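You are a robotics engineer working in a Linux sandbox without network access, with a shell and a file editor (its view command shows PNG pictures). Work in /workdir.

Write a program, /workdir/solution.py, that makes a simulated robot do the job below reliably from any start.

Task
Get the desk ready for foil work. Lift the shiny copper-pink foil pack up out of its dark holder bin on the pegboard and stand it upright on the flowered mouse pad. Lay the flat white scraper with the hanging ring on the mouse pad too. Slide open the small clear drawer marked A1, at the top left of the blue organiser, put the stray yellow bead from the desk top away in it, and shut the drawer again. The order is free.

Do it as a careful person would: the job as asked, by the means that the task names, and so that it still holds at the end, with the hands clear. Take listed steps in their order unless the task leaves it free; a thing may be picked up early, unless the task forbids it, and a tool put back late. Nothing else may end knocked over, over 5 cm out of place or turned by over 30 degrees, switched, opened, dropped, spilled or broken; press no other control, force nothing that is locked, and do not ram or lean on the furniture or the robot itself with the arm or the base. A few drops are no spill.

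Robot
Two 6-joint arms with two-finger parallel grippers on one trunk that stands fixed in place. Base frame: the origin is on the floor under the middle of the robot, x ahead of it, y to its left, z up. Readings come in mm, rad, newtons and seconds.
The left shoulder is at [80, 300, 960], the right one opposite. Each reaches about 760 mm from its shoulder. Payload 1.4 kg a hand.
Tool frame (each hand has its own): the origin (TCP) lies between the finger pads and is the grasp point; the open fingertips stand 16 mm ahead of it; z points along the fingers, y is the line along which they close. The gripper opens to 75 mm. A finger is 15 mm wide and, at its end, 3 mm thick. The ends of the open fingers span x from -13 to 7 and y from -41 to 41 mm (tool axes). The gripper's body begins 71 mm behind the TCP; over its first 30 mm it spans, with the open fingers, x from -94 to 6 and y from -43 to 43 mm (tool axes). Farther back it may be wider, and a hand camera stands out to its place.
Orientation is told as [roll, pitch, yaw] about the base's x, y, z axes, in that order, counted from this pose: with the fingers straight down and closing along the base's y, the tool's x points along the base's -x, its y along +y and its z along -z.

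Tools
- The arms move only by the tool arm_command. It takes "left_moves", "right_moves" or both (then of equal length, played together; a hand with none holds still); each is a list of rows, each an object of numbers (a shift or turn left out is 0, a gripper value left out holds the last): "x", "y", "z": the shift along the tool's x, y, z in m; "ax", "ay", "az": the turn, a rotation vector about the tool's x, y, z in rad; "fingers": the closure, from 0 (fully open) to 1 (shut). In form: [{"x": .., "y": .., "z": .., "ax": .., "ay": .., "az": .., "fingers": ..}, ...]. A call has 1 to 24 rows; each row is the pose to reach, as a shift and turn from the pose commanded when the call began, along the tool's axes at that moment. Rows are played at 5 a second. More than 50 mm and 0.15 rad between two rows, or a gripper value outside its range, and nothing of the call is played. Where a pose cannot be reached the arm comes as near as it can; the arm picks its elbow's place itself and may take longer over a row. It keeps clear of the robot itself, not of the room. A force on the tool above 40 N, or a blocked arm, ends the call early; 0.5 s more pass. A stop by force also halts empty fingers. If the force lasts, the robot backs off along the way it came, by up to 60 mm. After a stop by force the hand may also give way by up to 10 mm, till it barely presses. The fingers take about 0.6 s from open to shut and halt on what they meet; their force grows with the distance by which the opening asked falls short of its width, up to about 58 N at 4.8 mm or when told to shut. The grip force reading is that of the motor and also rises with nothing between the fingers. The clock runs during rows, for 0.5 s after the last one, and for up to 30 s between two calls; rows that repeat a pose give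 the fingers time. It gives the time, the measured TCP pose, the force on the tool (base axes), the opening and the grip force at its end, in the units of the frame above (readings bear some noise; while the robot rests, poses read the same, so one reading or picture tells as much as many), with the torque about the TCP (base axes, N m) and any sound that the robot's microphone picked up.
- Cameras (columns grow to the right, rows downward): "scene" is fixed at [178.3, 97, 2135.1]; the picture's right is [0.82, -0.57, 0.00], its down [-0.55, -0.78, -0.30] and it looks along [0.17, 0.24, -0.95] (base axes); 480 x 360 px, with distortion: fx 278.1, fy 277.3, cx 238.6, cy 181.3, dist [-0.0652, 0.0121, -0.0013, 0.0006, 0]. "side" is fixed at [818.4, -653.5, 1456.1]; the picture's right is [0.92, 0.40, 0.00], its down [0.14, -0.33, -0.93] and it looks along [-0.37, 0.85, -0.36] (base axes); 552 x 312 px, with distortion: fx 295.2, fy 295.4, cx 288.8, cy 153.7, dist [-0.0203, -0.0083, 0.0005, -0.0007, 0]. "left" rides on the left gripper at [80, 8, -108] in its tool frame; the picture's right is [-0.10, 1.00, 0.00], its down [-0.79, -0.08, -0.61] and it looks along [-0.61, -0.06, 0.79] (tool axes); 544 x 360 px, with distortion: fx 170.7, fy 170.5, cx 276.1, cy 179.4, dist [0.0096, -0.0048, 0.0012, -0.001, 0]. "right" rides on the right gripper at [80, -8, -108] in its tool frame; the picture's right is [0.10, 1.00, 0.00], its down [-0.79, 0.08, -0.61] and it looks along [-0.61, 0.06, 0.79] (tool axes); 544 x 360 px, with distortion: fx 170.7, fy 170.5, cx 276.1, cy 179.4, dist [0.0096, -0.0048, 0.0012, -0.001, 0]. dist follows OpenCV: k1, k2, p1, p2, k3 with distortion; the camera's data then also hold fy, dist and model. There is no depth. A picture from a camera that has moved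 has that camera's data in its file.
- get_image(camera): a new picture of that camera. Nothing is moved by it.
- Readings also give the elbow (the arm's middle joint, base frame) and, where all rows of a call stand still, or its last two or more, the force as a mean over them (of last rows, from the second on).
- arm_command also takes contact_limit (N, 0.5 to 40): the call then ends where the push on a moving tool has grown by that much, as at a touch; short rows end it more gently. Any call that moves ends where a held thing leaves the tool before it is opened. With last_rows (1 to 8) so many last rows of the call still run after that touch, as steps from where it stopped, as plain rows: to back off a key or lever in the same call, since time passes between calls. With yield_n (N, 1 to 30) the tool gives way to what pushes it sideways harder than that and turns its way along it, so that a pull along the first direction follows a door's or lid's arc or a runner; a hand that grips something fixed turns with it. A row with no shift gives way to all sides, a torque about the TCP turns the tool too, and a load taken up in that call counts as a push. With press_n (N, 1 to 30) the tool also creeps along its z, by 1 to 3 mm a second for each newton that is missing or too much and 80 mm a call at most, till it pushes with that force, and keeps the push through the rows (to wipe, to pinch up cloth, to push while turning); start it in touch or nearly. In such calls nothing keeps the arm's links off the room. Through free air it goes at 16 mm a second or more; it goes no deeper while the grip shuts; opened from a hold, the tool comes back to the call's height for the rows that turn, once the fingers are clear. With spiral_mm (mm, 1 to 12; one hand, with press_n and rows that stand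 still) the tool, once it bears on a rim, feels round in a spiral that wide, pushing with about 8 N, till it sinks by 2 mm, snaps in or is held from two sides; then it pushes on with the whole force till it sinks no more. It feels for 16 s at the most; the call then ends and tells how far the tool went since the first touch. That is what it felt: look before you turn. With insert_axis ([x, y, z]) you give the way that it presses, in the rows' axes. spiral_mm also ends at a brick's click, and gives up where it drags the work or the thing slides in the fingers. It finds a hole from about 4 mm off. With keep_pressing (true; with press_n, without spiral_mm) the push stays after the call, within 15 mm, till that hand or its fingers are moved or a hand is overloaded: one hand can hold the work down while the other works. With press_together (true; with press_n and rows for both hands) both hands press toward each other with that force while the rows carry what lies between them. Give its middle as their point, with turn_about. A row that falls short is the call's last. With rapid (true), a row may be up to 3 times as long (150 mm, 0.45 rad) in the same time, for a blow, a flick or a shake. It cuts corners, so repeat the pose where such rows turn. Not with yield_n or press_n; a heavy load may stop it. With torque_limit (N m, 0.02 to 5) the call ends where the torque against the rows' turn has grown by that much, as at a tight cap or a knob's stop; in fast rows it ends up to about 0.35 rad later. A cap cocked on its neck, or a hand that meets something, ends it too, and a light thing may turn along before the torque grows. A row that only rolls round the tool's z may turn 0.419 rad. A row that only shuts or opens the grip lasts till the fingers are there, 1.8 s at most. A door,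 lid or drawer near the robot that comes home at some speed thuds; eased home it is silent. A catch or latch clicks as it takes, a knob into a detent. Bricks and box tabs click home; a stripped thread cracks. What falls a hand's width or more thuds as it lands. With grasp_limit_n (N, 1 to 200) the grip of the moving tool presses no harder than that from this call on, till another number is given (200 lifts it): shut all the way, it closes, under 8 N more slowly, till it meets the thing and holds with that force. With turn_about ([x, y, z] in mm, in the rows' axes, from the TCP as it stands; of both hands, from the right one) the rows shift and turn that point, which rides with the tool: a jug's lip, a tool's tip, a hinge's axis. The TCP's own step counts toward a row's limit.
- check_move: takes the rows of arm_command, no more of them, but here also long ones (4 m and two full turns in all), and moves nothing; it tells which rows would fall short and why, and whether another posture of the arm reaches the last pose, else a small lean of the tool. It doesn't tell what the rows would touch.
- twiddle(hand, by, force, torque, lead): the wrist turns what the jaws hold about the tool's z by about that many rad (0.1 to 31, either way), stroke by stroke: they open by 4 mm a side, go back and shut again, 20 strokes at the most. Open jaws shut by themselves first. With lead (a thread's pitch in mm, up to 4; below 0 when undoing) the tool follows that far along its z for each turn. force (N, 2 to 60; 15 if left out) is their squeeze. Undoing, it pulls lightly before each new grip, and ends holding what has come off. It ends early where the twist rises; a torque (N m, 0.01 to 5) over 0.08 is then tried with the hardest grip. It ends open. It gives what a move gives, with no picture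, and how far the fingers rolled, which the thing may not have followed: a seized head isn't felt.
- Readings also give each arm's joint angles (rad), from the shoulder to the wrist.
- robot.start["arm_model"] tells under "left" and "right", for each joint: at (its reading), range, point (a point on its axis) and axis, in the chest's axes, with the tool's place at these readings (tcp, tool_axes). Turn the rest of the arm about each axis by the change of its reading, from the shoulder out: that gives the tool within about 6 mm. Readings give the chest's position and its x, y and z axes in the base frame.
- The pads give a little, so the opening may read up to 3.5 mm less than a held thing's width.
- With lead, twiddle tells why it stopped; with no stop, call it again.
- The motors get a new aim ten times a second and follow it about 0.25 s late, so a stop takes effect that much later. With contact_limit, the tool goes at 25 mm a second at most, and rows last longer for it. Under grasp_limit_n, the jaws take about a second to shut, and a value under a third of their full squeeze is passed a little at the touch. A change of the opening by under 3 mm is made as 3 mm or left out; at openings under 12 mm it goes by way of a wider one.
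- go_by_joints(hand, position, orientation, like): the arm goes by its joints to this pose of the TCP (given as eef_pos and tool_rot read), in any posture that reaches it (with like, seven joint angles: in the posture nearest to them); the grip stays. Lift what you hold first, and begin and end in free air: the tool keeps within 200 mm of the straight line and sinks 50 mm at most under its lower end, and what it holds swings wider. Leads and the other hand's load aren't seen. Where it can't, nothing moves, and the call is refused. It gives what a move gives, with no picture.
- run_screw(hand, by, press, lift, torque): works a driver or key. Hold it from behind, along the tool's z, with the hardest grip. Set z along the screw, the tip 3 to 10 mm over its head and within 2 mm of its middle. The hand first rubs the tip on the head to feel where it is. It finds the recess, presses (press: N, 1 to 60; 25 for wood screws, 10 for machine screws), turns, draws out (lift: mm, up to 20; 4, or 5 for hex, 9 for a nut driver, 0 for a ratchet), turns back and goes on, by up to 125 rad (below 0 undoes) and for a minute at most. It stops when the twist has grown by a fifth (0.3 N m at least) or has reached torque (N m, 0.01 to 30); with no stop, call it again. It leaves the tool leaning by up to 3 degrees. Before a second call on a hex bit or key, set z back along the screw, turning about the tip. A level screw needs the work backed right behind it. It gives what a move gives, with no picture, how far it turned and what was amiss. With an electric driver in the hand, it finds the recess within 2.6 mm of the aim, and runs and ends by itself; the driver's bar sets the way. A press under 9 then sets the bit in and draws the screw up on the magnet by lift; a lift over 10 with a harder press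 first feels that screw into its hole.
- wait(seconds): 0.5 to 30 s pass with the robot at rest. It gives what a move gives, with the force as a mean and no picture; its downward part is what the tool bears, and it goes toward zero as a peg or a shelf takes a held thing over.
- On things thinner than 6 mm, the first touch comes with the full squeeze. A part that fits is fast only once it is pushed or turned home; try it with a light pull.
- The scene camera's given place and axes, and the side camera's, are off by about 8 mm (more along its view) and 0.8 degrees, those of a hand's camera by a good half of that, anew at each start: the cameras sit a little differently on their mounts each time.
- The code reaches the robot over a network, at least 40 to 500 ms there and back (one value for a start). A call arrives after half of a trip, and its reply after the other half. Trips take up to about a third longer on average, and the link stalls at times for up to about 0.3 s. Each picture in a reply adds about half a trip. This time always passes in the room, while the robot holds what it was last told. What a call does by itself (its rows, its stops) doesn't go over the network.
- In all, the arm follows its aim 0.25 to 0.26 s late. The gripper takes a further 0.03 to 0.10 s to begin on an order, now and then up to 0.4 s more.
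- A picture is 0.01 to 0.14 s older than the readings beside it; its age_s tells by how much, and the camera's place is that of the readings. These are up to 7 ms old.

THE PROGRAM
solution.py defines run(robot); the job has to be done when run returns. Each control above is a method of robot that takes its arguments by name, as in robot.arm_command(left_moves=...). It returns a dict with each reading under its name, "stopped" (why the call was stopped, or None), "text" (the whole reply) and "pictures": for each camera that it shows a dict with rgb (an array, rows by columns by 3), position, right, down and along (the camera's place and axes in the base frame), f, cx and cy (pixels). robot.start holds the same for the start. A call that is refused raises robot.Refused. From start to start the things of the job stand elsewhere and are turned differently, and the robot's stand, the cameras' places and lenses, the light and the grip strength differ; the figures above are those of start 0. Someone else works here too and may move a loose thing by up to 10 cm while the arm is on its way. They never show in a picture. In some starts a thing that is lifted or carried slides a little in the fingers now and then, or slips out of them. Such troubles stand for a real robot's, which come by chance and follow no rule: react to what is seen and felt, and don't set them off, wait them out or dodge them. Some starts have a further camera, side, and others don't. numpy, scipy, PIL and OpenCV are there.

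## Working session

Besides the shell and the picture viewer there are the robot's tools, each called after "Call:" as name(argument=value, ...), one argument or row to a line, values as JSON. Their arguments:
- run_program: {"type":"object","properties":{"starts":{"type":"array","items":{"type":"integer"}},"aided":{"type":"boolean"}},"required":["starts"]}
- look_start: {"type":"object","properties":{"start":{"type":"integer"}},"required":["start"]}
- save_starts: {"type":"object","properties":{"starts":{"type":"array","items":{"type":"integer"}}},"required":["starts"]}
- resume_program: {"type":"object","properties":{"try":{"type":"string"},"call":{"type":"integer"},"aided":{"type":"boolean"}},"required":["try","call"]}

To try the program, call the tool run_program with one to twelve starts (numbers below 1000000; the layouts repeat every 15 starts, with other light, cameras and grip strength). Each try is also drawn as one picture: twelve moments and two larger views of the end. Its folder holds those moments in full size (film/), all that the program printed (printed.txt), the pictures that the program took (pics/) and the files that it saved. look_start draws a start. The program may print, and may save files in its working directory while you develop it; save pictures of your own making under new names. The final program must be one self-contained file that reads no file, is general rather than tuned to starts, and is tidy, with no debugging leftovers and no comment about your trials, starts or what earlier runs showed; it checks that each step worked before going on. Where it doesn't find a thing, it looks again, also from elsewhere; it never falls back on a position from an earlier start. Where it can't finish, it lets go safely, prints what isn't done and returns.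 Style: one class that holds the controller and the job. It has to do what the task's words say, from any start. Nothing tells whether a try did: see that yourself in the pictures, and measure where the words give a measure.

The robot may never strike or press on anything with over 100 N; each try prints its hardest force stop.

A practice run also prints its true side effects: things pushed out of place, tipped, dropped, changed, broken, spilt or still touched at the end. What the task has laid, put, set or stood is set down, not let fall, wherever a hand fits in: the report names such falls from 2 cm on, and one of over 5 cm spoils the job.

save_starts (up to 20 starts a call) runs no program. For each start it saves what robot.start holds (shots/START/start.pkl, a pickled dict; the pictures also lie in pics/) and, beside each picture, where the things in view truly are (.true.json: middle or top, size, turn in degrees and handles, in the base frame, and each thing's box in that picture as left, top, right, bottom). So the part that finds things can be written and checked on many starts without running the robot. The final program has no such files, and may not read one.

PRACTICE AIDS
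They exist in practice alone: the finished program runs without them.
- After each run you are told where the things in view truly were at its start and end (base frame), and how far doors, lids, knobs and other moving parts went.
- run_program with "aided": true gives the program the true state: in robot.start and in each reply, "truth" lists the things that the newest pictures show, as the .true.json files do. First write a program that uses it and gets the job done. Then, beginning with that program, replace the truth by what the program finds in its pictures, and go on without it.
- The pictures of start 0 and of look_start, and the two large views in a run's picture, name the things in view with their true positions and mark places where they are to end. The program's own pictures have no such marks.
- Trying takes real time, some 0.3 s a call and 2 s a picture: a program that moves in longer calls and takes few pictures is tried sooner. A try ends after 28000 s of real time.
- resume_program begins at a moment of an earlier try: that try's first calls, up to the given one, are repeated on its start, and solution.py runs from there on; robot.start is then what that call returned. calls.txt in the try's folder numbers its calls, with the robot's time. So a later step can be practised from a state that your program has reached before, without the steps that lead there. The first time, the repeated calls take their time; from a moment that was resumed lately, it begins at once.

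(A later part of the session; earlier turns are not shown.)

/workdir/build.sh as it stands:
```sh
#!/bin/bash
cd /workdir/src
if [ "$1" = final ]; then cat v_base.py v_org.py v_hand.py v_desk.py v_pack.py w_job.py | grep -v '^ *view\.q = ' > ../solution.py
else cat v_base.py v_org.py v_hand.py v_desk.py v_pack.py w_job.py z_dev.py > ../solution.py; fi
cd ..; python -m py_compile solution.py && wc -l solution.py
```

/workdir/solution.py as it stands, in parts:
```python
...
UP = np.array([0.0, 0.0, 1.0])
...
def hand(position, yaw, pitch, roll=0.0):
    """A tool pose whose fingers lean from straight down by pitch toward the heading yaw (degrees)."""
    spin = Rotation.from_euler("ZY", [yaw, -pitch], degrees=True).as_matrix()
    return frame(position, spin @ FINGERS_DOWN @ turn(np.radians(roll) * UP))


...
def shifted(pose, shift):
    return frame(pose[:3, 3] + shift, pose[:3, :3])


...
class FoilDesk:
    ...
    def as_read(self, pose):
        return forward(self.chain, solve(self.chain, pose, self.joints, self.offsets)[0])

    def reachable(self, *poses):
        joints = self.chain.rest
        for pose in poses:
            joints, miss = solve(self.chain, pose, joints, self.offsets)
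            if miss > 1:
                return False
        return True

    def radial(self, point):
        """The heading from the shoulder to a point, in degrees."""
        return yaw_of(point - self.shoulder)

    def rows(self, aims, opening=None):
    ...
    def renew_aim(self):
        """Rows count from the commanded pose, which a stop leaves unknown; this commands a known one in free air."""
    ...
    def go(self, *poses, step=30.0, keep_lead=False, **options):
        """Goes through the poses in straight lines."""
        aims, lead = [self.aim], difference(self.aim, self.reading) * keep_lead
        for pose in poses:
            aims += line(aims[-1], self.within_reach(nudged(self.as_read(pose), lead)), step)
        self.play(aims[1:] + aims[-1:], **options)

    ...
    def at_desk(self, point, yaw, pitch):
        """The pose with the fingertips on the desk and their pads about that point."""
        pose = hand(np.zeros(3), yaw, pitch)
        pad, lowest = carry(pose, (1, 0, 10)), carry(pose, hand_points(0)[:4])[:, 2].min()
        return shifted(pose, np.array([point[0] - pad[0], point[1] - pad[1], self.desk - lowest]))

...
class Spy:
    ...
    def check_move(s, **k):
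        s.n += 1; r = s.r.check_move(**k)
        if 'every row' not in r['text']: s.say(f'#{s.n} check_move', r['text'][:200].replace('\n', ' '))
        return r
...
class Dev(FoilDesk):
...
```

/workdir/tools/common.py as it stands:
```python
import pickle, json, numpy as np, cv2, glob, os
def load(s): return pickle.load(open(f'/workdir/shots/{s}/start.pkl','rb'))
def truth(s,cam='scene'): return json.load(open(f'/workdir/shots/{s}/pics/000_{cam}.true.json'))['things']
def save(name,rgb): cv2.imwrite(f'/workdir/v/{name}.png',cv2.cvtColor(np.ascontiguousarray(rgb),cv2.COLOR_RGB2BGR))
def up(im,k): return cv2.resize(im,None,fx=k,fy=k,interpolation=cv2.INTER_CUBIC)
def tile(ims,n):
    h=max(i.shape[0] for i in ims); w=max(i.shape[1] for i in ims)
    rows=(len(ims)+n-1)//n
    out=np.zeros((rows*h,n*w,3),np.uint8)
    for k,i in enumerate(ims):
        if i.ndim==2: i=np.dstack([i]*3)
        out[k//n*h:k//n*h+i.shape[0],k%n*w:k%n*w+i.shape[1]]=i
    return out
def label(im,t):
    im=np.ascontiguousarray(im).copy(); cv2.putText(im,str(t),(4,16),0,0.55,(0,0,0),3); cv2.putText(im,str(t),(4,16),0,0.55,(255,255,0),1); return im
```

```bash
cd /workdir && for s in 201 205 208 209; do d=runs/016_start$s; echo == $d; n=$(grep -n 'TROUBLE put_bead' $d/trace.txt | head -1 | cut -d: -f1); sed -n "$((n-13)),$((n+28))p" $d/trace.txt | grep -vE 'retreat|route|search' | cut -c1-230 | head -30; done
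```

```text
== runs/016_start201
#55 LOOK 14 hover:1160<pick:1170
#58 t57 pick:1172<put_bead_in_drawer:1298 at [355.1  59.5 779.2] [-39.  16.] lag [ 1.9 -2.2  4.7] F [-1.2, 0.7, 1.4] w 46.9 0.0  
#59 t57 pick:1173<put_bead_in_drawer:1298 settle 1 err [ 0.3 -0.5  0.5] lead [-1.9  2.3 -4.2] F [0.3, -0.6, 1.5] w 46.9
#69 t69 pick:1174<put_bead_in_drawer:1298 FEEL 1.8 err [ 0.9 -1.3  1.8] lead [ -1.9   3.  -12.5] F [-0.5, 0.4, 7.7] gap/lead 20.2/3 16.6/3 12.6/2 11.4/4 9.6/5 4.6/3 3.1/5 2.0/7 1.9/10 1.8/13
#70 LOOK 15 pick:1176<put_bead_in_drawer:1298
#78 t76 pick:1180<put_bead_in_drawer:1298 settle 8 err [ 1.5 -2.4 -0.7] lead [-9.2 14.7 -3.1] F [2.5, -3.8, -1.0] w 46.9
#79 t77 ease_off:943<pick:1181 at [353.8  62.5 750.6] [-39.  16.] lag [  9.2 -14.6   2.9] F [3.4, -4.3, 0.2] w 46.9 0.1  
#80 t78 ease_off:946<pick:1181 at [352.4  65.7 750.7] [-39.  16.] lag [  7.8 -11.3   1. ] F [-1.2, 0.0, 0.5] w 46.9 0.1  
#81 t78 ease_off:946<pick:1181 at [350.1  68.3 751.2] [-39.  15.] lag [ 5.5 -8.7 -0.6] F [0.4, -2.0, -2.0] w 46.9 0.1  
#82 t79 ease_off:946<pick:1181 at [344.5  73.8 751. ] [-39.  13.] lag [-0.1 -3.2 -2.9] F [1.9, -2.5, -2.0] w 46.9 0.1  
#83 t80 ease_off:946<pick:1181 at [343.5  75.  752.2] [-39.  13.] lag [-1.1 -2.  -3.8] F [2.0, -2.5, -1.5] w 46.9 0.1  
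#84 t81 ease_off:946<pick:1181 at [343.6  75.  754.9] [-39.  13.] lag [-1.  -2.  -3.1] F [2.5, -1.8, -3.3] w 46.9 0.1  
#85 t84 grip:1188<pick:1182 at [343.9  77.7 754.8] [-39.  13.] lag [-0.7  0.7 -3.2] F [2.2, -1.7, -2.4] w 0.0 12.3  
TROUBLE put_bead_in_drawer RuntimeError('the fingers missed the bead') 
#89 t91 inspect_drawer:1228<inspect_drawer:1575 at [581.3 254.2 975.6] [28. 39.] lag [-0.5  0.2 -7.3] F [9.8, -3.7, 1.7] w 14.0 0.0  
#90 LOOK 16 inspect_drawer:1229<inspect_drawer:1575
   DRAWER 86.25 mark 0.75 q 0.86
#94 t96 hover:1157<pick:1170 at [305.6 235.8 973.7] [-15.  20.] lag [4.3 0.6 0.7] F [0.3, -0.2, 1.1] w 74.8 0.1  
#97 t99 hover:1159<pick:1170 at [358.   61.1 803.1] [-38.  15.] lag [0.2 1.2 2.7] F [-1.1, 1.7, 0.3] w 74.8 0.2  
#98 LOOK 18 hover:1160<pick:1170
#101 t101 pick:1172<put_bead_in_drawer:1298 at [361.8  57.9 781.8] [-38.  16.] lag [ 3.5 -1.9  5.5] F [0.8, 0.1, 1.6] w 46.7 0.1  
#102 t101 pick:1173<put_bead_in_drawer:1298 settle 1 err [-0.1  0.3  0.1] lead [-2.8  1.2 -4.5] F [-3.5, 3.9, 2.5] w 46.7
#112 t113 pick:1174<put_bead_in_drawer:1298 FEEL -0.1 err [ 0.3 -0.5 -0.1] lead [ -3.3   1.9 -11.6] F [0.1, -0.4, 7.6] gap/lead 21.8/6 17.2/5 13.4/4 10.2/4 7.8/5 4.7/4 1.2/4 0.2/6 0.1/9 -0.1/12
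#113 LOOK 19 pick:1176<put_bead_in_drawer:1298
#113 t113 pick:1180<put_bead_in_drawer:1298 settle 0 err [ 0.8 -1.9 -1. ] lead [ -3.2   2.1 -11.5] F [0.1, -0.4, 7.6] w 46.7
#114 t114 ease_off:943<pick:1181 at [358.9  59.8 750.8] [-39.  15.] lag [ 3.7 -1.5  3.6] F [0.9, 0.5, 2.0] w 46.7 0.1  
#115 t115 ease_off:946<pick:1181 at [358.8  59.7 750.8] [-39.  15.] lag [ 3.6 -1.6  1.6] F [1.2, -1.4, 2.0] w 46.7 0.0  
#116 t116 ease_off:946<pick:1181 at [359.   59.9 751. ] [-39.  15.] lag [ 3.8 -1.4 -0.2] F [1.7, -1.1, 0.1] w 46.7 0.0  
#117 t116 ease_off:946<pick:1181 at [358.8  60.1 751.1] [-39.  15.] lag [ 3.6 -1.2 -2.1] F [1.2, -1.2, -0.7] w 46.7 0.0  
#118 t117 ease_off:946<pick:1181 at [358.3  60.8 751.3] [-39.  15.] lag [ 3.1 -0.5 -4. ] F [2.5, -1.8, -2.0] w 46.7 0.0  
== runs/016_start205
#61 LOOK 16 hover:1160<pick:1170
#64 t60 pick:1172<put_bead_in_drawer:1298 at [361.3   8.5 779.8] [-44.  16.] lag [ 0.4 -0.6  7. ] F [-1.8, 0.8, 1.4] w 46.8 0.2  
#65 t61 pick:1173<put_bead_in_drawer:1298 settle 1 err [ 0.3 -0.5  1. ] lead [-0.7  1.  -6.6] F [0.7, -1.1, 2.7] w 46.8
#75 t73 pick:1174<put_bead_in_drawer:1298 FEEL 1.8 err [ 0.4 -1.   1.8] lead [ -1.9   2.8 -15. ] F [-0.4, 1.2, 7.6] gap/lead 21.6/7 16.1/5 13.2/5 10.2/5 8.2/6 5.5/7 2.3/6 2.3/9 1.9/12 1.8/15
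#76 LOOK 17 pick:1176<put_bead_in_drawer:1298
#84 t79 pick:1180<put_bead_in_drawer:1298 settle 8 err [ 2.  -2.1 -0.4] lead [-11.5  12.3  -5.1] F [3.2, -3.7, -0.5] w 46.8
#85 t80 ease_off:943<pick:1181 at [359.8   9.5 749.2] [-44.  16.] lag [ 10.7 -11.6   3.1] F [3.7, -3.6, 0.0] w 46.8 0.2  
#86 t81 ease_off:946<pick:1181 at [358.   11.2 749.3] [-44.  15.] lag [ 8.8 -9.9  1.2] F [4.1, -4.5, -1.7] w 46.8 0.0  
#87 t82 ease_off:946<pick:1181 at [354.5  14.7 749.4] [-44.  15.] lag [ 5.3 -6.4 -0.7] F [3.1, -4.1, -0.9] w 46.8 0.1  
#88 t82 ease_off:946<pick:1181 at [349.6  19.2 749.4] [-44.  13.] lag [ 0.4 -1.9 -2.7] F [1.5, -1.7, -0.9] w 46.8 0.1  
#89 t83 ease_off:946<pick:1181 at [348.8  20.3 750. ] [-44.  13.] lag [-0.4 -0.8 -4.1] F [1.9, -2.3, -1.4] w 46.8 0.1  
#90 t84 ease_off:946<pick:1181 at [348.1  20.7 751.8] [-44.  13.] lag [-1.1 -0.4 -4.3] F [3.7, -3.1, -1.3] w 46.8 0.2  
#91 t87 grip:1188<pick:1182 at [348.   21.7 752.7] [-44.  13.] lag [-1.2  0.6 -3.4] F [2.3, -2.2, -1.1] w 0.0 4.9  
TROUBLE put_bead_in_drawer RuntimeError('the fingers missed the bead') 
#95 t94 inspect_drawer:1228<inspect_drawer:1575 at [585.1 186.9 986.2] [29. 40.] lag [-1.8  2.   5.7] F [-7.4, 3.3, -3.5] w 14.0 0.1  
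#96 LOOK 18 inspect_drawer:1229<inspect_drawer:1575
   DRAWER 87.25 mark 0.5 q 0.85
#100 t99 hover:1157<pick:1170 at [302.5 235.6 975.9] [-15.  20.] lag [1.  0.3 4.7] F [2.1, -2.5, 1.5] w 74.5 0.0  
#103 t102 hover:1159<pick:1170 at [362.7   8.3 802.6] [-43.  15.] lag [-0.3  0.6  4. ] F [-2.0, 2.4, 0.4] w 74.5 0.1  
#104 LOOK 20 hover:1160<pick:1170
#107 t104 pick:1172<put_bead_in_drawer:1298 at [364.7   2.9 780.9] [-44.  16.] lag [ 2.  -1.7  6.4] F [1.2, -0.6, 0.9] w 47.5 0.1  
#108 t104 pick:1173<put_bead_in_drawer:1298 settle 1 err [0.8 0.5 0.9] lead [-2.3  0.9 -6. ] F [-2.5, 2.2, 1.4] w 47.5
#118 t116 pick:1174<put_bead_in_drawer:1298 FEEL -0.1 err [-0.5 -0.7 -0.1] lead [ -0.2   1.9 -12.9] F [-3.6, 3.9, 6.9] gap/lead 22.9/8 16.6/6 15.0/7 9.9/5 7.5/6 5.2/6 2.0/6 0.3/7 0.0/10 -0.1/13
#119 LOOK 21 pick:1176<put_bead_in_drawer:1298
#119 t116 pick:1180<put_bead_in_drawer:1298 settle 0 err [-0.2 -2.  -1. ] lead [  0.5   1.6 -12.9] F [-3.6, 3.9, 6.9] w 47.5
#120 t117 ease_off:943<pick:1181 at [362.3   3.9 749.2] [-44.  15.] lag [ 0.3 -1.9  3.8] F [0.0, 1.3, 0.6] w 47.5 0.1  
#121 t118 ease_off:946<pick:1181 at [362.5   4.2 749.3] [-44.  15.] lag [ 0.5 -1.6  1.9] F [1.4, -1.0, -1.0] w 47.5 0.1  
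#122 t119 ease_off:946<pick:1181 at [361.2   5.3 749.3] [-45.  15.] lag [-0.8 -0.5 -0.1] F [-1.5, 1.0, -0.8] w 47.5 0.1  
#123 t120 ease_off:946<pick:1181 at [361.1   5.6 749.4] [-44.  15.] lag [-0.9 -0.2 -2. ] F [-0.2, 0.4, -1.1] w 47.5 0.0  
#124 t120 ease_off:946<pick:1181 at [359.1   7.6 749.4] [-44.  14.] lag [-2.9  1.8 -4. ] F [-0.1, 1.0, -1.4] w 47.5 0.0  
== runs/016_start208
#60 LOOK 15 hover:1160<pick:1170
#63 t60 pick:1172<put_bead_in_drawer:1298 at [302.1  61.7 782.5] [-44.  16.] lag [ 1.4 -3.2  6. ] F [0.2, -0.4, 1.5] w 46.8 0.0  
#64 t61 pick:1173<put_bead_in_drawer:1298 settle 1 err [-1.2 -0.2 -0.8] lead [ 0.1  2.8 -4. ] F [-0.6, -1.5, 2.4] w 46.8
#74 t73 pick:1174<put_bead_in_drawer:1298 FEEL 0.4 err [ 1.6 -1.4  0.3] lead [ -2.6   4.3 -11.7] F [-1.0, 1.3, 8.5] gap/lead 20.5/4 15.9/3 12.8/3 7.5/1 6.3/3 4.3/4 2.2/5 0.8/6 0.5/9 0.3/12
#75 LOOK 16 pick:1176<put_bead_in_drawer:1298
#83 t79 pick:1180<put_bead_in_drawer:1298 settle 8 err [ 2.1 -1.9 -0.2] lead [-11.2  12.9  -4.5] F [3.3, -3.5, 0.2] w 46.8
#84 t80 ease_off:943<pick:1181 at [300.4  64.6 751.9] [-44.  16.] lag [ 11.  -12.8   3. ] F [2.3, -2.1, -0.9] w 46.8 0.0  
#85 t81 ease_off:946<pick:1181 at [298.   67.2 751.9] [-44.  16.] lag [  8.6 -10.2   0.9] F [2.3, -1.9, -0.5] w 46.8 0.1  
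#86 t82 ease_off:946<pick:1181 at [292.   72.6 752.2] [-44.  14.] lag [ 2.6 -4.9 -1.3] F [1.6, -2.3, -2.1] w 46.8 0.1  
#87 t82 ease_off:946<pick:1181 at [288.7  75.8 752.8] [-44.  13.] lag [-0.7 -1.7 -2.9] F [2.0, -1.7, -3.2] w 46.8 0.0  
#88 t83 ease_off:946<pick:1181 at [288.9  76.4 754.5] [-44.  13.] lag [-0.5 -1.1 -3.2] F [1.8, -2.2, -2.7] w 46.8 0.1  
#89 t84 ease_off:946<pick:1181 at [287.4  77.3 755.7] [-44.  13.] lag [-2.  -0.2 -4.1] F [0.7, -1.5, -1.8] w 46.8 0.0  
#90 t88 grip:1188<pick:1182 at [286.4  78.7 756.1] [-44.  12.] lag [-3.   1.2 -3.8] F [0.7, -1.1, -1.3] w 0.0 13.9  
TROUBLE put_bead_in_drawer RuntimeError('the fingers missed the bead') 
#94 t95 inspect_drawer:1228<inspect_drawer:1575 at [572.4 193.1 979.2] [29. 39.] lag [-0.1 -2.9 -6.5] F [3.2, -0.3, 0.4] w 14.0 0.0  
#95 LOOK 17 inspect_drawer:1229<inspect_drawer:1575
   DRAWER 84.0 mark 1.0 q 0.87
#99 t100 hover:1157<pick:1170 at [303.  234.2 972.6] [-15.  20.] lag [ 1.6 -1.2 -1.2] F [1.9, -0.5, 0.3] w 74.9 0.1  
#102 t103 hover:1159<pick:1170 at [315.   55.2 802. ] [-44.  15.] lag [-0.5  2.9  0.9] F [-3.8, 1.9, 0.6] w 74.9 0.1  
#103 LOOK 19 hover:1160<pick:1170
#106 t104 pick:1172<put_bead_in_drawer:1298 at [317.6  48.4 779.3] [-44.  15.] lag [ 1.1 -0.   2.4] F [-0.4, 0.8, 0.9] w 47.1 0.1  
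#106 t104 pick:1173<put_bead_in_drawer:1298 settle 0 err [ 1.1 -0.1  2.3] lead [-1.1  0.  -2.4] F [-0.4, 0.8, 0.9] w 47.1
#117 t118 pick:1174<put_bead_in_drawer:1298 FEEL 0.1 err [-0.  -0.4  0.1] lead [ -3.    2.2 -12.1] F [-1.0, 1.7, 8.6] gap/lead 23.6/4 19.8/5 16.0/4 13.1/4 9.8/4 7.0/4 4.1/4 1.6/5 0.5/6 0.4/9 0.1/12
#118 LOOK 20 pick:1176<put_bead_in_drawer:1298
#118 t118 pick:1180<put_bead_in_drawer:1298 settle 0 err [ 0.6 -2.3 -1. ] lead [ -2.8   2.7 -12.1] F [-1.0, 1.7, 8.6] w 46.8
#119 t119 ease_off:943<pick:1181 at [316.7  48.  751.8] [-44.  15.] lag [ 3.1 -2.2  3.7] F [0.2, 0.1, 1.9] w 47.1 0.1  
#120 t120 ease_off:946<pick:1181 at [316.8  48.  752.1] [-44.  15.] lag [ 3.2 -2.2  2. ] F [0.8, 1.5, 1.8] w 47.1 0.0  
#121 t120 ease_off:946<pick:1181 at [316.8  48.  752.3] [-44.  15.] lag [ 3.2 -2.2  0.2] F [0.3, 0.4, -0.4] w 47.1 0.0  
#122 t121 ease_off:946<pick:1181 at [316.6  48.  752.5] [-44.  15.] lag [ 3.  -2.2 -1.6] F [1.9, -1.7, -1.1] w 47.1 0.0  
#123 t122 ease_off:946<pick:1181 at [314.4  50.1 752.6] [-44.  15.] lag [ 0.8 -0.1 -3.7] F [1.0, -1.5, -2.3] w 47.1 0.0  
== runs/016_start209
#67 LOOK 18 hover:1160<pick:1170
#70 t69 pick:1172<put_bead_in_drawer:1298 at [295.3  49.3 776.7] [-47.  16.] lag [ 4.6 -1.1  5.4] F [0.7, 1.3, 2.1] w 47.0 0.0  
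#71 t70 pick:1173<put_bead_in_drawer:1298 settle 1 err [-0.2 -0.  -0.5] lead [-3.5  0.9 -3.7] F [-2.6, 3.4, 1.8] w 47.0
#80 t81 pick:1174<put_bead_in_drawer:1298 FEEL 2.6 err [ 0.  -0.3  2.6] lead [ -0.3   1.  -10.5] F [-1.7, 1.5, 8.8] gap/lead 20.3/4 16.7/3 12.2/2 9.6/2 7.2/3 4.3/3 2.8/5 2.7/8 2.6/11
#81 LOOK 19 pick:1176<put_bead_in_drawer:1298
#88 t87 pick:1180<put_bead_in_drawer:1298 settle 7 err [ 1.6 -2.2 -0.6] lead [-8.2 14.8 -4.1] F [-0.2, -2.2, 0.3] w 46.8
#89 t88 ease_off:943<pick:1181 at [291.   51.8 748.3] [-47.  16.] lag [  8.2 -14.7   3. ] F [-0.2, -2.3, -0.6] w 46.9 0.1  
#90 t89 ease_off:946<pick:1181 at [291.   52.5 748.7] [-47.  16.] lag [  8.2 -14.    1.4] F [0.2, -2.3, 0.2] w 46.9 0.0  
#91 t90 ease_off:946<pick:1181 at [288.2  55.8 748.6] [-47.  15.] lag [  5.4 -10.7  -0.5] F [0.4, -2.3, -1.1] w 46.9 0.0  
#92 t90 ease_off:946<pick:1181 at [284.9  60.2 748.3] [-47.  14.] lag [ 2.  -6.3 -2.5] F [0.6, -1.4, -1.8] w 46.9 0.0  
#93 t91 ease_off:946<pick:1181 at [282.2  63.8 748.9] [-47.  13.] lag [-0.7 -2.7 -3.7] F [1.1, -3.2, -3.7] w 47.0 0.0  
#94 t92 ease_off:946<pick:1181 at [281.9  64.3 751.2] [-47.  13.] lag [-1.  -2.2 -3.4] F [0.4, -1.8, -2.2] w 47.0 0.1  
#95 t96 grip:1188<pick:1182 at [280.7  65.6 751.7] [-47.  13.] lag [-2.2 -0.9 -2.9] F [1.1, -2.4, -1.8] w 0.2 0.1  
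TROUBLE put_bead_in_drawer RuntimeError('the fingers missed the bead') 
#99 t103 inspect_drawer:1228<inspect_drawer:1575 at [598.9 257.6 984.5] [29. 40.] lag [ 1.9 -2.3  5.7] F [5.7, -1.7, 3.1] w 14.2 0.2  
#100 LOOK 20 inspect_drawer:1229<inspect_drawer:1575
   DRAWER 86.0 mark 0.75 q 0.85
#104 t108 hover:1157<pick:1170 at [305.9 234.8 971.1] [-15.  20.] lag [ 4.5 -0.6  0.5] F [2.2, -0.8, 0.7] w 75.0 0.1  
#107 t111 hover:1159<pick:1170 at [290.9  52.7 799.6] [-46.  15.] lag [-1.1  1.   1.8] F [-2.6, 3.0, 0.7] w 75.0 0.1  
#108 LOOK 22 hover:1160<pick:1170
#111 t113 pick:1172<put_bead_in_drawer:1298 at [292.9  47.  776.6] [-47.  14.] lag [-1.4 -0.1  2.8] F [-1.3, 2.9, 1.4] w 47.0 0.0  
#113 t114 pick:1173<put_bead_in_drawer:1298 settle 2 err [ 0.3 -0.1 -1. ] lead [-1.4  3.7 -2.9] F [1.0, -1.8, -0.5] w 47.0
#123 t126 pick:1174<put_bead_in_drawer:1298 FEEL 0.2 err [-1.5  1.4  0. ] lead [  1.8  -1.3 -10.3] F [-3.9, 3.4, 7.7] gap/lead 20.1/3 16.5/3 13.8/3 11.3/3 8.3/3 4.8/3 1.9/3 0.2/4 0.0/7 0.0/10
#124 LOOK 23 pick:1176<put_bead_in_drawer:1298
#124 t126 pick:1180<put_bead_in_drawer:1298 settle 0 err [-1.6 -1.2 -1.2] lead [  2.1  -1.5 -10.2] F [-3.9, 3.4, 7.7] w 47.0
#125 t127 ease_off:943<pick:1181 at [292.8  48.6 748.1] [-47.  14.] lag [-1.8  1.3  3.4] F [-2.8, 4.0, 3.5] w 46.9 0.1  
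#126 t128 ease_off:946<pick:1181 at [292.8  48.6 748.2] [-47.  14.] lag [-1.8  1.3  1.5] F [-1.2, 0.5, 1.0] w 47.0 0.0  
#127 t129 ease_off:946<pick:1181 at [292.9  48.3 748.3] [-47.  14.] lag [-1.7  1.  -0.4] F [-0.8, 2.5, 0.1] w 47.0 0.0  
#128 t130 ease_off:946<pick:1181 at [293.5  49.1 748.3] [-47.  14.] lag [-1.1  1.7 -2.4] F [-1.2, 0.1, -0.7] w 47.0 0.0  
#129 t131 ease_off:946<pick:1181 at [293.2  49.1 749.1] [-47.  14.] lag [-1.4  1.8 -3.5] F [0.2, -0.5, -4.4] w 47.0 0.1  
```

```bash
cd /workdir && d=runs/016_start203; n=$(grep -n 'TROUBLE put_bead' $d/trace.txt | head -1 | cut -d: -f1); sed -n "$((n-40)),$((n+2))p" $d/trace.txt | cut -c1-260; cat tools/sheet.py tools/lib.py
```

```text
#108 check_move left hand would fall short: row 7, 8, 9 (row 7: the arm would meet the robot's body; short by 6.0 mm and 0.0 rad; no clear posture reaches the last pose from here; it does with the tool turned by [0.0
#109 check_move left hand would fall short: row 10, 11, 12 (row 10: the arm would meet the robot's body; short by 5.0 mm and 0.0 rad; no clear posture reaches the last pose from here; it does with the tool turned by 
#110 check_move left hand would fall short: row 15, 16 (row 15: the arm would meet the robot's body; short by 20.0 mm and 0.07 rad; no clear posture reaches the last pose from here; it does with the tool turned by [0
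#111 check_move left hand would fall short: row 13, 14, 15 (row 13: the arm would meet the robot's body; short by 4.0 mm and 0.0 rad; no clear posture reaches the last pose from here; it does with the tool turned by 
#112 check_move left hand would fall short: row 9, 10 (row 9: the arm would meet the robot's body; short by 6.0 mm and 0.0 rad; no clear posture reaches the last pose from here; it does with the tool turned by [0.0, 
#113 check_move left hand would fall short: row 12 (row 12: the arm would meet the robot's body; short by 85.0 mm and 0.052 rad; no clear posture reaches the last pose from here; it does with the tool turned by [0.0,
#114 check_move left hand would fall short: row 11, 12 (row 11: the arm would meet the robot's body; short by 6.0 mm and 0.0 rad; no clear posture reaches the last pose from here; it does with the tool turned by [0.0
#115 check_move left hand would fall short: row 14 (row 14: the arm would meet the robot's body; short by 82.0 mm and 0.0 rad; no clear posture reaches the last pose from here; it does with the tool turned by [0.0, 0
#116 check_move left hand would fall short: row 9 (row 9: the arm would meet the robot's body; short by 45.0 mm and 0.0 rad; no clear posture reaches the last pose from here; it does with the tool turned by [0.087, 0
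#117 check_move left hand would fall short: row 12 (row 12: the arm would meet the robot's body; short by 46.0 mm and 0.0 rad; no clear posture reaches the last pose from here; it does with the tool turned by [0.087,
#118 check_move left hand would fall short: row 12 (row 12: the arm would meet the robot's body; short by 46.0 mm and 0.0 rad; no clear posture reaches the last pose from here; it does with the tool turned by [0.087,
#119 check_move left hand would fall short: row 15 (row 15: the arm would meet the robot's body; short by 42.0 mm and 0.0 rad; no clear posture reaches the last pose from here; it does with the tool turned by [0.087,
#120 check_move left hand would fall short: row 16 (row 16: the arm would meet the robot's body; short by 40.0 mm and 0.0 rad; no clear posture reaches the last pose from here; it does with the tool turned by [0.087,
#121 check_move left hand would fall short: row 16 (row 16: the arm would meet the robot's body; short by 40.0 mm and 0.0 rad; no clear posture reaches the last pose from here; it does with the tool turned by [0.087,
#122 check_move left hand would fall short: row 12 (row 12: the arm would meet the robot's body; short by 39.0 mm and 0.0 rad; no clear posture reaches the last pose from here; it does with the tool turned by [0.087,
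#123 check_move left hand would fall short: row 19 (row 19: the arm would meet the robot's body; short by 43.0 mm and 0.0 rad; no clear posture reaches the last pose from here; it does with the tool turned by [0.087,
#124 check_move left hand would fall short: row 12 (row 12: the arm would meet the robot's body; short by 37.0 mm and 0.035 rad; no clear posture reaches the last pose from here; it does with the tool turned by [0.08
#125 check_move left hand would fall short: row 12 (row 12: the arm would meet the robot's body; short by 36.0 mm and 0.0 rad; no clear posture reaches the last pose from here; it does with the tool turned by [0.087,
#126 check_move left hand would fall short: row 16 (row 16: the arm would meet the robot's body; short by 43.0 mm and 0.0 rad; no clear posture reaches the last pose from here; it does with the tool turned by [0.087,
#127 check_move left hand would fall short: row 4, 5 (row 4: the arm would meet the robot's body; short by 18.0 mm and 0.07 rad; no clear posture reaches the last pose from here; it does with the tool turned by [-0.1
#128 check_move left hand would fall short: row 8, 9 (row 8: the arm would meet the robot's body; short by 14.0 mm and 0.052 rad; no clear posture reaches the last pose from here; it does with the tool turned by [-0.
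#129 check_move left hand would fall short: row 8, 9 (row 8: the arm would meet the robot's body; short by 15.0 mm and 0.0 rad; no clear posture reaches the last pose from here; it does with the tool turned by [-0.10
#130 check_move left hand would fall short: row 10, 11 (row 10: the arm would meet the robot's body; short by 14.0 mm and 0.0 rad; no clear posture reaches the last pose from here; it does with the tool turned by [-0
#131 check_move left hand would fall short: row 15, 16 (row 15: the arm would meet the robot's body; short by 11.0 mm and 0.017 rad; no clear posture reaches the last pose from here; it does with the tool turned by [
#132 check_move left hand would fall short: row 14, 15 (row 14: the arm would meet the robot's body; short by 15.0 mm and 0.0 rad; no clear posture reaches the last pose from here; it does with the tool turned by [-0
#133 check_move left hand would fall short: row 18, 19 (row 18: the arm would meet the robot's body; short by 11.0 mm and 0.0 rad; no clear posture reaches the last pose from here; it does with the tool turned by [-0
#134 check_move left hand would fall short: row 12 (row 12: the arm would meet the robot's body; short by 78.0 mm and 0.035 rad; no clear posture reaches the last pose from here; it does with the tool turned by [-0.1
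#135 check_move left hand would fall short: row 12 (row 12: the arm would meet the robot's body; short by 82.0 mm and 0.0 rad; no clear posture reaches the last pose from here; it does with the tool turned by [-0.105
#136 check_move left hand would fall short: row 14 (row 14: the arm would meet the robot's body; short by 80.0 mm and 0.0 rad; no clear posture reaches the last pose from here; it does with the tool turned by [-0.105
#137 check_move left hand would fall short: row 3, 4, 5 (row 3: the arm would meet the robot's body; short by 11.0 mm and 0.07 rad; no clear posture reaches the last pose from here; it does with the tool turned by [0
#138 check_move left hand would fall short: row 7, 8, 9 (row 7: the arm would meet the robot's body; short by 3.0 mm and 0.017 rad; no clear posture reaches the last pose from here; it does with the tool turned by [0
#139 check_move left hand would fall short: row 7, 8, 9 (row 7: the arm would meet the robot's body; short by 11.0 mm and 0.0 rad; no clear posture reaches the last pose from here; it does with the tool turned by [0.
#140 check_move left hand would fall short: row 9, 10, 11 (row 9: the arm would meet the robot's body; short by 10.0 mm and 0.0 rad; no clear posture reaches the last pose from here; it does with the tool turned by [
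#141 check_move left hand would fall short: row 15, 16 (row 15: the arm would meet the robot's body; short by 19.0 mm and 0.052 rad; no clear posture reaches the last pose from here; it does with the tool turned by [
#142 check_move left hand would fall short: row 13, 14, 15 (row 13: the arm would meet the robot's body; short by 8.0 mm and 0.0 rad; no clear posture reaches the last pose from here; it does with the tool turned by 
#143 check_move left hand would fall short: row 17, 18, 19 (row 17: the arm would meet the robot's body; short by 4.0 mm and 0.0 rad; no clear posture reaches the last pose from here; it does with the tool turned by 
#144 check_move left hand would fall short: row 16, 17, 18 (row 16: the arm would meet the robot's body; short by 16.0 mm and 0.035 rad; no clear posture reaches the last pose from here; it does with the tool turned 
#145 check_move left hand would fall short: row 12 (row 12: the arm would meet the robot's body; short by 86.0 mm and 0.035 rad; no clear posture reaches the last pose from here; it does with the tool turned by [0.01
#146 check_move left hand would fall short: row 11, 12 (row 11: the arm would meet the robot's body; short by 11.0 mm and 0.0 rad; no clear posture reaches the last pose from here; it does with the tool turned by [0.
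#147 check_move left hand would fall short: row 13, 14 (row 13: the arm would meet the robot's body; short by 5.0 mm and 0.0 rad; no clear posture reaches the last pose from here; it does with the tool turned by [0.0
TROUBLE put_bead_in_drawer RuntimeError('there is no room to grasp') 
#148 t78 retreat:963 at [242.8  70.8 802.1] [-76.  15.] lag [ 0.7 -0.4  2. ] F [-0.1, 0.6, 1.4] w 74.9 0.1  
#149 t80 retreat:965 at [236.5  85.2 845.7] [-76.  15.] lag [-2.8  1.6 -4.7] F [-0.5, -0.3, -2.0] w 74.9 0.0  
"usage: sheet.py RUN idx,idx,... [x0,y0,x1,y1] [scale] [cols]"
from common import *
import sys
L=pickle.load(open(glob.glob(f'/workdir/runs/{sys.argv[1]}*/log.pkl')[0],'rb'))
if len(sys.argv)<3:
    print(' | '.join(f"{k} {l['tag'].split('<')[0]}" for k,l in enumerate(L))); sys.exit()
idx=[int(i) for i in sys.argv[2].split(',')]
x0,y0,x1,y1=[int(i) for i in sys.argv[3].split(',')] if len(sys.argv)>3 else (0,0,544,360)
k=float(sys.argv[4]) if len(sys.argv)>4 else 1
save('a',tile([label(up(L[i]['rgb'][y0:y1,x0:x1][::-1,::-1],k),f"{i} {L[i]['tag'].split('<')[0]}") for i in idx],int(sys.argv[5]) if len(sys.argv)>5 else 4))
import sys; sys.path.insert(0,'/workdir/tools')
from common import *
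import time
for f in sorted(glob.glob('/workdir/src/v_*.py'),key=lambda f:(not f.endswith('v_base.py'),f)): exec(compile(open(f).read(),f,'exec'))
np.set_printoptions(precision=1,suppress=True,linewidth=170)
def logs(pat): 
    for f in sorted(glob.glob(f'/workdir/runs/{pat}/log.pkl')): yield int(f.split('start')[1].split('/')[0]),pickle.load(open(f,'rb'))
def th(T,n): 
    r=[t for t in T if t['name']==n]; return r[0] if r else None
def hd(a): return np.array([np.cos(np.radians(a)),np.sin(np.radians(a)),0])
from kin import rpy,Arm,tool
def nominal(d,h='left'):
    v=make_view(d['pictures'][h]); return inverse(frame(d[h+'_eef_pos'],rpy(d[h+'_tool_rot'])))@v.pose
def calibrated(s,L,only=None,verbose=False):
    "sets l['v'], l['cam'] (calibrated pose), l['tool']"
    d=load(s); nom=nominal(d); ch=make_chain(d['arm_model']['left'],np.array(d['chest position']))
    tips=[[],[]];sight=[]
    for l in L:
        v=l['v']=make_view(l['pic'])
        l['q']=solve(ch,v.pose@inverse(nom),np.array(l['read']['left_joint angles'])[JOINTS])[0]
        c=find_organiser(v) if only is None or l['tag'] in only else None
        l['c']=c
        if c is not None: sight.append((l['q'],c))
    m=fit_mount([l['v'] for l in L if l['read']['left_width']>74.5],nom)
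    off,O=fit_offsets(ch,m,sight)
    if verbose: print(s,'mount',m[:3,3]-nom[:3,3],'off',np.degrees(off),'O',O[:3,3],np.degrees(np.arctan2(O[1,0],O[0,0])).round(1),'handle err',carry(O,[37.75,-12,-32])-th(truth(s),'bead organiser drawer')['handles'][0])
    for l in L: l['tool']=forward(ch,l['q']+off); l['cam']=l['tool']@m
    return off,O,m
exec(compile(open('/workdir/src/w_job.py').read(),'w_job.py','exec'))
def runs(pat):
    for f in sorted(glob.glob(f'/workdir/runs/{pat}/log.pkl')): yield f.split('/')[-2],pickle.load(open(f,'rb'))
def vw(l):
    v=SimpleNamespace(rgb=l['rgb'].astype(np.float32),lens=l['lens'],dist=l['dist'],pose=l['pose'],q=None); v.hidden=hand_mask(v,l['mount'],l['opening']); return v
```

```bash
cd /workdir && d=runs/016_start203; grep -n -B6 -m1 'check_move' $d/trace.txt | cut -c1-240; grep -c check_move $d/trace.txt; grep -m3 -n 'would fall short' $d/calls.txt | cut -c1-600; sed -n 1,8p $d/calls.txt | cut -c1-300; echo; d=runs/016_start201; n=$(grep -n 'TROUBLE lay' $d/trace.txt | head -1 | cut -d: -f1); sed -n "$((n-10)),$((n+12))p" $d/trace.txt | cut -c1-250; cat exp/e6* | head -60; ls exp
```

```text
37-   DRAWER 86.0 mark 0.5 q 0.85
38-#49 t55 search:1091<search_desk:1099 at [226.6  94.1 905.5] [-51.  11.] lag [ 2.9 -2.7  2.8] F [2.6, -0.7, 1.5] w 43.9 0.0  
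39-#50 LOOK 13 search:1092<search_desk:1099
40-#51 t57 hover:1157<pick:1170 at [225.8  94.9 905. ] [-51.  11.] lag [ 2.1 -1.9  2.2] F [0.1, 0.0, 0.6] w 74.9 0.0  
41-#54 t59 hover:1159<pick:1170 at [243.5  69.9 803.2] [-76.  15.] lag [ 1.4 -1.3  3.1] F [-0.1, 1.0, 1.6] w 74.9 0.0  
42-#55 LOOK 14 hover:1160<pick:1170
43:#56 check_move left hand would fall short: row 3, 4, 5 (row 3: the arm would meet the robot's body; short by 15.0 mm and 0.017 rad; no clear posture reaches the last pose from here; it does with the tool turned by [
106
1 0.8 s go_by_joints
2 1.0 s check_move
3 3.2 s arm_command
4 3.4 s get_image
5 3.8 s check_move
6 5.2 s arm_command
7 5.4 s get_image
8 5.8 s check_move

#180 t185 hover:1157<pick:1170 at [378.1 258.8 900. ] [-7. 25.] lag [ 1.7 -1.2 -3. ] F [1.6, 0.0, 0.6] w 75.0 0.1  
#183 t188 hover:1159<pick:1170 at [460.  247.6 802.5] [44. 25.] lag [-0.4  1.   2.1] F [-4.2, 1.3, 0.0] w 75.0 0.2  
#184 LOOK 28 hover:1160<pick:1170
#187 t189 pick:1172<lay_scraper:1349 at [461.5 246.9 779.8] [44. 25.] lag [2.4 1.9 3.3] F [3.6, 0.5, 0.0] w 46.0 0.0  
#188 t190 pick:1173<lay_scraper:1349 settle 1 err [ 1.1 -0.5  1. ] lead [-3.  -0.9 -3.7] F [-2.0, 1.4, 1.9] w 46.0
#198 t202 pick:1174<lay_scraper:1349 FEEL -1.3 err [-2.   0.  -1.3] lead [ 2.2 -1.4 -9.2] F [-4.8, 0.6, 6.1] gap/lead 22.4/5 18.2/5 15.5/5 11.2/4 7.7/3 4.2/3 0.5/2 -1.0/4 -1.2/6 -1.3/9
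#199 LOOK 29 pick:1176<lay_scraper:1349
#201 t204 pick:1180<lay_scraper:1349 settle 2 err [-2.8  0.1 -1. ] lead [ 6.5 -1.4 -7.7] F [-6.4, 0.6, 6.7] w 45.8
#202 t205 ease_off:943<pick:1181 at [459.8 245.8 750.1] [44. 25.] lag [-4.4  0.7  4. ] F [-5.9, 1.2, 2.5] w 46.0 0.1  
#203 t208 grip:1188<pick:1182 at [463.5 246.7 749.3] [44. 25.] lag [-0.7  1.5  3.3] F [-3.4, 0.8, 2.5] w 0.0 24.7  
TROUBLE lay_scraper RuntimeError('the fingers missed the scraper') 
#204 t210 retreat:963 at [463.  247.  749.7] [44. 26.] lag [-1.2  1.8  3.7] F [-0.8, 0.6, 0.9] w 14.0 0.1  
#205 t212 retreat:965 at [449. 232. 791.] [44. 25.] lag [ 1.4  0.3 -3.8] F [3.8, -0.9, -1.8] w 14.0 0.0  
#207 t216 search:1091<search_desk:1099 at [492.9  10.4 904.2] [-33.  26.] lag [0.4 2.4 2.6] F [-6.1, 4.0, -1.7] w 14.0 0.1  
#208 LOOK 30 search:1092<search_desk:1099
#210 t219 search:1091<search_desk:1099 at [374.1 261.  898.9] [-7. 25.] lag [-0.6 -0.2 -2.8] F [3.8, -1.6, 0.1] w 14.0 0.0  
#211 LOOK 31 search:1092<search_desk:1099
#212 t221 hover:1157<pick:1170 at [374.2 260.6 898.6] [-7. 25.] lag [-0.5 -0.6 -3.1] F [2.3, -0.4, -0.1] w 75.0 0.0  
#215 t224 hover:1159<pick:1170 at [370.8 268.9 801.1] [42. 25.] lag [1.6 0.2 1.9] F [-0.5, 1.2, 0.8] w 75.0 0.0  
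#216 LOOK 32 hover:1160<pick:1170
#219 t225 pick:1172<lay_scraper:1349 at [370.3 268.4 778.2] [42. 25.] lag [1.7 0.8 3.1] F [-0.4, 0.7, 1.6] w 46.0 0.0  
#220 t226 pick:1173<lay_scraper:1349 settle 1 err [-1.3  0.3 -0.9] lead [-0.2 -0.9 -1.5] F [-1.7, 1.0, 0.5] w 46.0
#231 t239 pick:1174<lay_scraper:1349 FEEL 0.3 err [-0.1  0.7  0.2] lead [ -2.7   0.4 -12.1] F [-6.8, -0.7, 14.8] gap/lead 20.2/2 17.5/2 14.8/3 10.8/2 9.1/3 5.4/2 3.2/3 1.1/4 0.8/7 0.5/9 0.2/12


def run(robot):
    d = Dev(robot)
    try:
        d.calibrate(); d.survey()
        rng = np.random.default_rng(int(robot.start['left_eef_pos'][0] * 10 + robot.start['left_eef_pos'][1] * 100))
        pack = d.search(find_shelved_pack, d.pegboard_views())
        d.take_shelved_pack(pack)
        via = hand(d.shoulder + 300 * heading(np.radians(15)) + 280 * UP, 15, 78)
        d.go(via)
        d.look()
        place = d.pack_place()
        t = rng.choice([0.0, 0.5, 1.0, 1.0])
        end = shifted(place, 60 * UP)
        if t: d.go(nudged(via, t * difference(end, via)))
        d.look()
        d.release(30); d.robot.wait(seconds=2); d.robot.n += 1
        d.go(shifted(d.tool, 90 * UP - 30 * d.tool[:3, 2]))
        seen = None
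        for pose in d.desk_views():
            d.pack = None
            way = d.route(shifted(pose, 40 * UP))
            if way is not None:
                d.go(*way); d.look()
                for T in d.robot.truth:
                    if T['name'].startswith('foil'): seen = T
        print(t, seen)
        if seen:
            c = np.array(seen['centre'])
            for back, h, pitch, sw in ((90, 220, 25, 0), (0, 200, 0, 0), (0, 170, 0, 60), (0, 120 if seen['tilt'] > 30 else 160, -5, -50), (0, 70 if seen['tilt'] > 30 else 160, -5, 0)):
                yaw = d.radial(c) + sw
                way = d.route(hand(np.r_[c[:2], d.desk + h] - back * heading(np.radians(yaw)), yaw, pitch))
                if way is not None:
                    d.go(*way); d.look()
    except Exception:
        d.say(traceback.format_exc()); print(traceback.format_exc()[-500:])
    pickle.dump(d.log, open('log.pkl', 'wb'))
base.py
e1.py
e2.py
e3.py
e4.py
e5.py
e6.py
w_job_v1.py
```

```bash
cd /workdir && cat src/v_hand.py; python - <<'E'
import pickle
d=pickle.load(open('/workdir/shots/8/start.pkl','rb'))
print({k:v for k,v in d.items() if k not in('pictures','text','arm_model','truth')})
E
```

```text
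# The outline of an open finger as the hand camera sees it (tool frame): down the inner face and up the back.
FINGER = np.array([
    (-22, 38.6, -5.3), (-18.7, 38.6, -0.5), (-14.9, 38.6, 4.5), (-12.1, 38.6, 8.4), (-8.9, 38.6, 11.4),
    (-6.1, 38.6, 13.9), (-3.5, 38.6, 16), (0.3, 38.6, 16.1), (3.7, 38.6, 16.1),
    (6.8, 41.9, 11.2), (6.8, 42.7, 6.5), (6.8, 43.7, 0.7), (6.8, 44.7, -4.9), (6.8, 45.6, -9.9),
    (6.8, 47.6, -16), (6.8, 49.9, -21.5), (6.8, 53, -28.7), (6.8, 55.7, -35)])


def finger_edges():
    inner, back = FINGER[:9], FINGER[9:]
    points = np.vstack([(inner[1:] + inner[:-1]) / 2, (back[1:] + back[:-1]) / 2])
    tangents = unit(np.vstack([np.diff(inner, axis=0), np.diff(back, axis=0)]))
    mirror = np.array([1, -1, 1])
    return np.vstack([points, points * mirror]), np.vstack([tangents, -tangents * mirror])


def edge_steps(image, pixels, across, span, least):
    """Along each normal, where the image rises most steeply, and whether that is a clear edge."""
    steps = np.arange(-span, span + 0.01, 0.125)
    lines = pixels[:, None] + across[:, None] * steps[:, None]
    rise = sample(image, lines + 0.8 * across[:, None]) - sample(image, lines - 0.8 * across[:, None])
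    best = rise.argmax(1)
    weight = np.maximum(rise - 0.7 * rise.max(1, keepdims=True), 0) * (np.abs(steps - steps[best, None]) < 1.5) + 1e-9
    middle = weight @ steps / weight.sum(1)
    return pixels + across * middle[:, None], (rise.max(1) > least) & (best > 0) & (best < len(steps) - 1)


def fit_mount(views, nominal):
    """The camera's pose in the tool frame that puts the open fingers where the pictures show them."""
    view = views[0]
    image = np.mean([np.log(v.rgb.mean(2) + 20) for v in views], 0)
    points, tangents = finger_edges()
    scale = np.array([4, 4, 4, 0.008, 0.008, 0.008])

    def contrast(change):
        pixels, across = normals(view, nudged(nominal, change * scale), points, tangents)
        return np.clip(sample(image, pixels + 2 * across) - sample(image, pixels - 2 * across), -0.3, 0.3).sum()

    shifts = np.array(list(np.ndindex(21, 21, 5))) * [1.5, 1.5, 5] - [15, 15, 10]
    change = max((np.r_[nominal[:3, :3] @ shift / 4, 0, 0, 0] for shift in shifts), key=contrast)
    for span in (3, 2, 1.5):
        pixels, across = normals(view, nudged(nominal, change * scale), points, tangents)
        seen, good = edge_steps(image, pixels, across, span, 0.06)

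        def misses(x):
            off = np.sum((project(view, nudged(nominal, x * scale), points) - seen) * across, 1)
            return np.r_[off[good] / 0.3, x]

        fit = least_squares(misses, change, loss="soft_l1")
        change = fit.x
    view.q = (int(good.sum()), np.abs(fit.fun[:-6]).mean().round(2))
    return nudged(nominal, change * scale) if np.sum(np.abs(fit.fun[:-6]) < 2) > 0.75 * len(points) else None


JOINTS = [0, 1, 3, 4, 5, 6]


def make_chain(model, chest):
    return SimpleNamespace(
        rest=np.array(model["at"])[JOINTS], limits=np.array(model["range"])[JOINTS].T,
        points=np.array(model["point"])[JOINTS] + chest, axes=unit(np.array(model["axis"])[JOINTS]),
        tool=frame(np.array(model["tcp"]) + chest, Rotation.from_matrix(np.transpose(model["tool_axes"])).as_matrix()))


def links(chain, joints):
    """The tool's pose, and a point and the direction of each joint's axis."""
    pose, points, axes = np.eye(4), [], []
    for point, axis, spin in zip(chain.points, chain.axes, turn(chain.axes * (joints - chain.rest)[:, None])):
        points.append(carry(pose, point))
        axes.append(pose[:3, :3] @ axis)
        pose = pose @ frame(point - spin @ point, spin)
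    return pose @ chain.tool, np.array(points), np.array(axes)


def forward(chain, joints):
    return links(chain, joints)[0]


def difference(goal, pose):
    return np.r_[goal[:3, 3] - pose[:3, 3], turn_of(goal[:3, :3] @ pose[:3, :3].T)]


def solve(chain, goal, joints, offsets=0.0, margin=0.03):
    """Joint readings that bring the tool nearest to the goal, and by how many mm they miss it."""
    low, high = chain.limits[0] + margin * np.array([1, 1, 7, 1, 1, 1]), chain.limits[1] - margin
    for _ in range(40):
        pose, points, axes = links(chain, joints + offsets)
        error = difference(goal, pose) * [1, 1, 1, 200, 200, 200]
        if np.abs(error).max() < 0.05:
            break
        slopes = np.vstack([np.cross(axes, pose[:3, 3] - points).T, 200 * axes.T])
        for _ in range(2):
            step = slopes.T @ np.linalg.solve(slopes @ slopes.T + 30 * np.eye(6), error)
            slopes[:, ((joints <= low) & (step < 0)) | ((joints >= high) & (step > 0))] = 0
        joints = np.clip(joints + step * min(1, 0.3 / max(np.abs(step).max(), 1e-9)), low, high)
    return joints, np.linalg.norm(error)


def heading(angle):
    return np.array([np.cos(angle), np.sin(angle), 0.0])


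def level_frame(position, angle):
    return frame(position, turn(angle * UP))


def fit_offsets(chain, mount, sightings):
    """Joint offsets and the organiser's pose from (joint readings, camera in the organiser's frame) pairs."""
    tools = [camera @ inverse(mount) for _, camera in sightings]
    first = forward(chain, sightings[0][0]) @ inverse(tools[0])
    start = np.r_[np.zeros(6), first[:3, 3], np.arctan2(first[1, 0], first[0, 0])]

    def misses(x):
        organiser = level_frame(x[6:9], x[9])
        errors, shifts = [], []
        for (joints, _), tool in zip(sightings, tools):
            true = forward(chain, joints + x[:6])
            errors.append(difference(organiser @ tool, true) / [2, 2, 2, 0.005, 0.005, 0.005])
            shifts.append(true[:3, 3] - forward(chain, joints)[:3, 3])
        return np.r_[np.ravel(errors), x[:6] / [0.01, 0.05, 0.05, 0.05, 0.04, 0.05], np.mean(shifts, 0) / 6]

    x = least_squares(misses, start, loss="soft_l1", x_scale=[0.01] * 6 + [3, 3, 3, 0.01]).x
    return x[:6], level_frame(x[6:9], x[9])
{'stopped': None, 'clock': 0.0, 'left_eef_pos': [307.2, 298.4, 885.0], 'left_tool_rot': [-0.005, -0.007, -0.009], 'left_contact_force': [0.1, -0.4, 1.0], 'left_torque': [0.01, 0.03, 0.02], 'left_width': 75.0, 'left_grip_force': 0.0, 'left_joint angles': [0.005, 0.138, 0.0, 2.065, 0.934, 1.566, -0.003], 'left_elbow': [116.1, 299.8, 1222.0], 'right_eef_pos': [397.0, -300.0, 884.0], 'right_tool_rot': [-0.005, 0.0, 0.009], 'right_contact_force': [0.4, 0.2, -0.7], 'right_torque': [-0.05, -0.03, 0.03], 'right_width': 75.0, 'right_grip_force': 0.0, 'right_joint angles': [0.003, 0.468, 0.0, 1.628, 1.045, 1.576, -0.005], 'right_elbow': [198.9, -299.0, 1195.9], 'chest position': [-0.0, 0.0, 959.9], 'chest axes': [[1.0, 0.0, 0.0], [0.0, 1.0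, 0.0], [0.0, 0.0, 1.0]]}
```

```bash
cd /workdir && cat > exp/e7.py <<'E'


def run(robot):
    d = Dev(robot); d.desk = 735.0
    d.renew_aim(); d.go(hand((300, 130, 900), -35, 5))
    out = open('map.txt', 'w')
    for p in ((226, 136), (200, 110), (180, 71), (160, 110), (200, 150), (210, 0), (250, 165), (180, 180), (220, 230)):
        p = np.r_[p, 743.0]
        print(p, round(d.radial(p)), file=out)
        for pitch in (-40, -28, -15, 0, 15):
            row = ''
            for swing in (-135, -100, -75, -50, -25, 0, 25, 50, 75, 100, 135):
                g = d.at_desk(p, d.radial(p) + swing, pitch)
                poses = [shifted(g, 50 * UP), g, shifted(g, -15 * UP)]
                if not d.reachable(*poses): row += ' r'; continue
                t = robot.check_move(left_moves=d.rows([d.as_read(x) for x in poses]))['text']
                row += ' #' if 'every row' in t else (' b' if 'body' in t else ' ?')
            print(f'{pitch:4d}', row, file=out, flush=True)
E
./build.sh; cat exp/e7.py >> solution.py
```

```text
1602 solution.py
```

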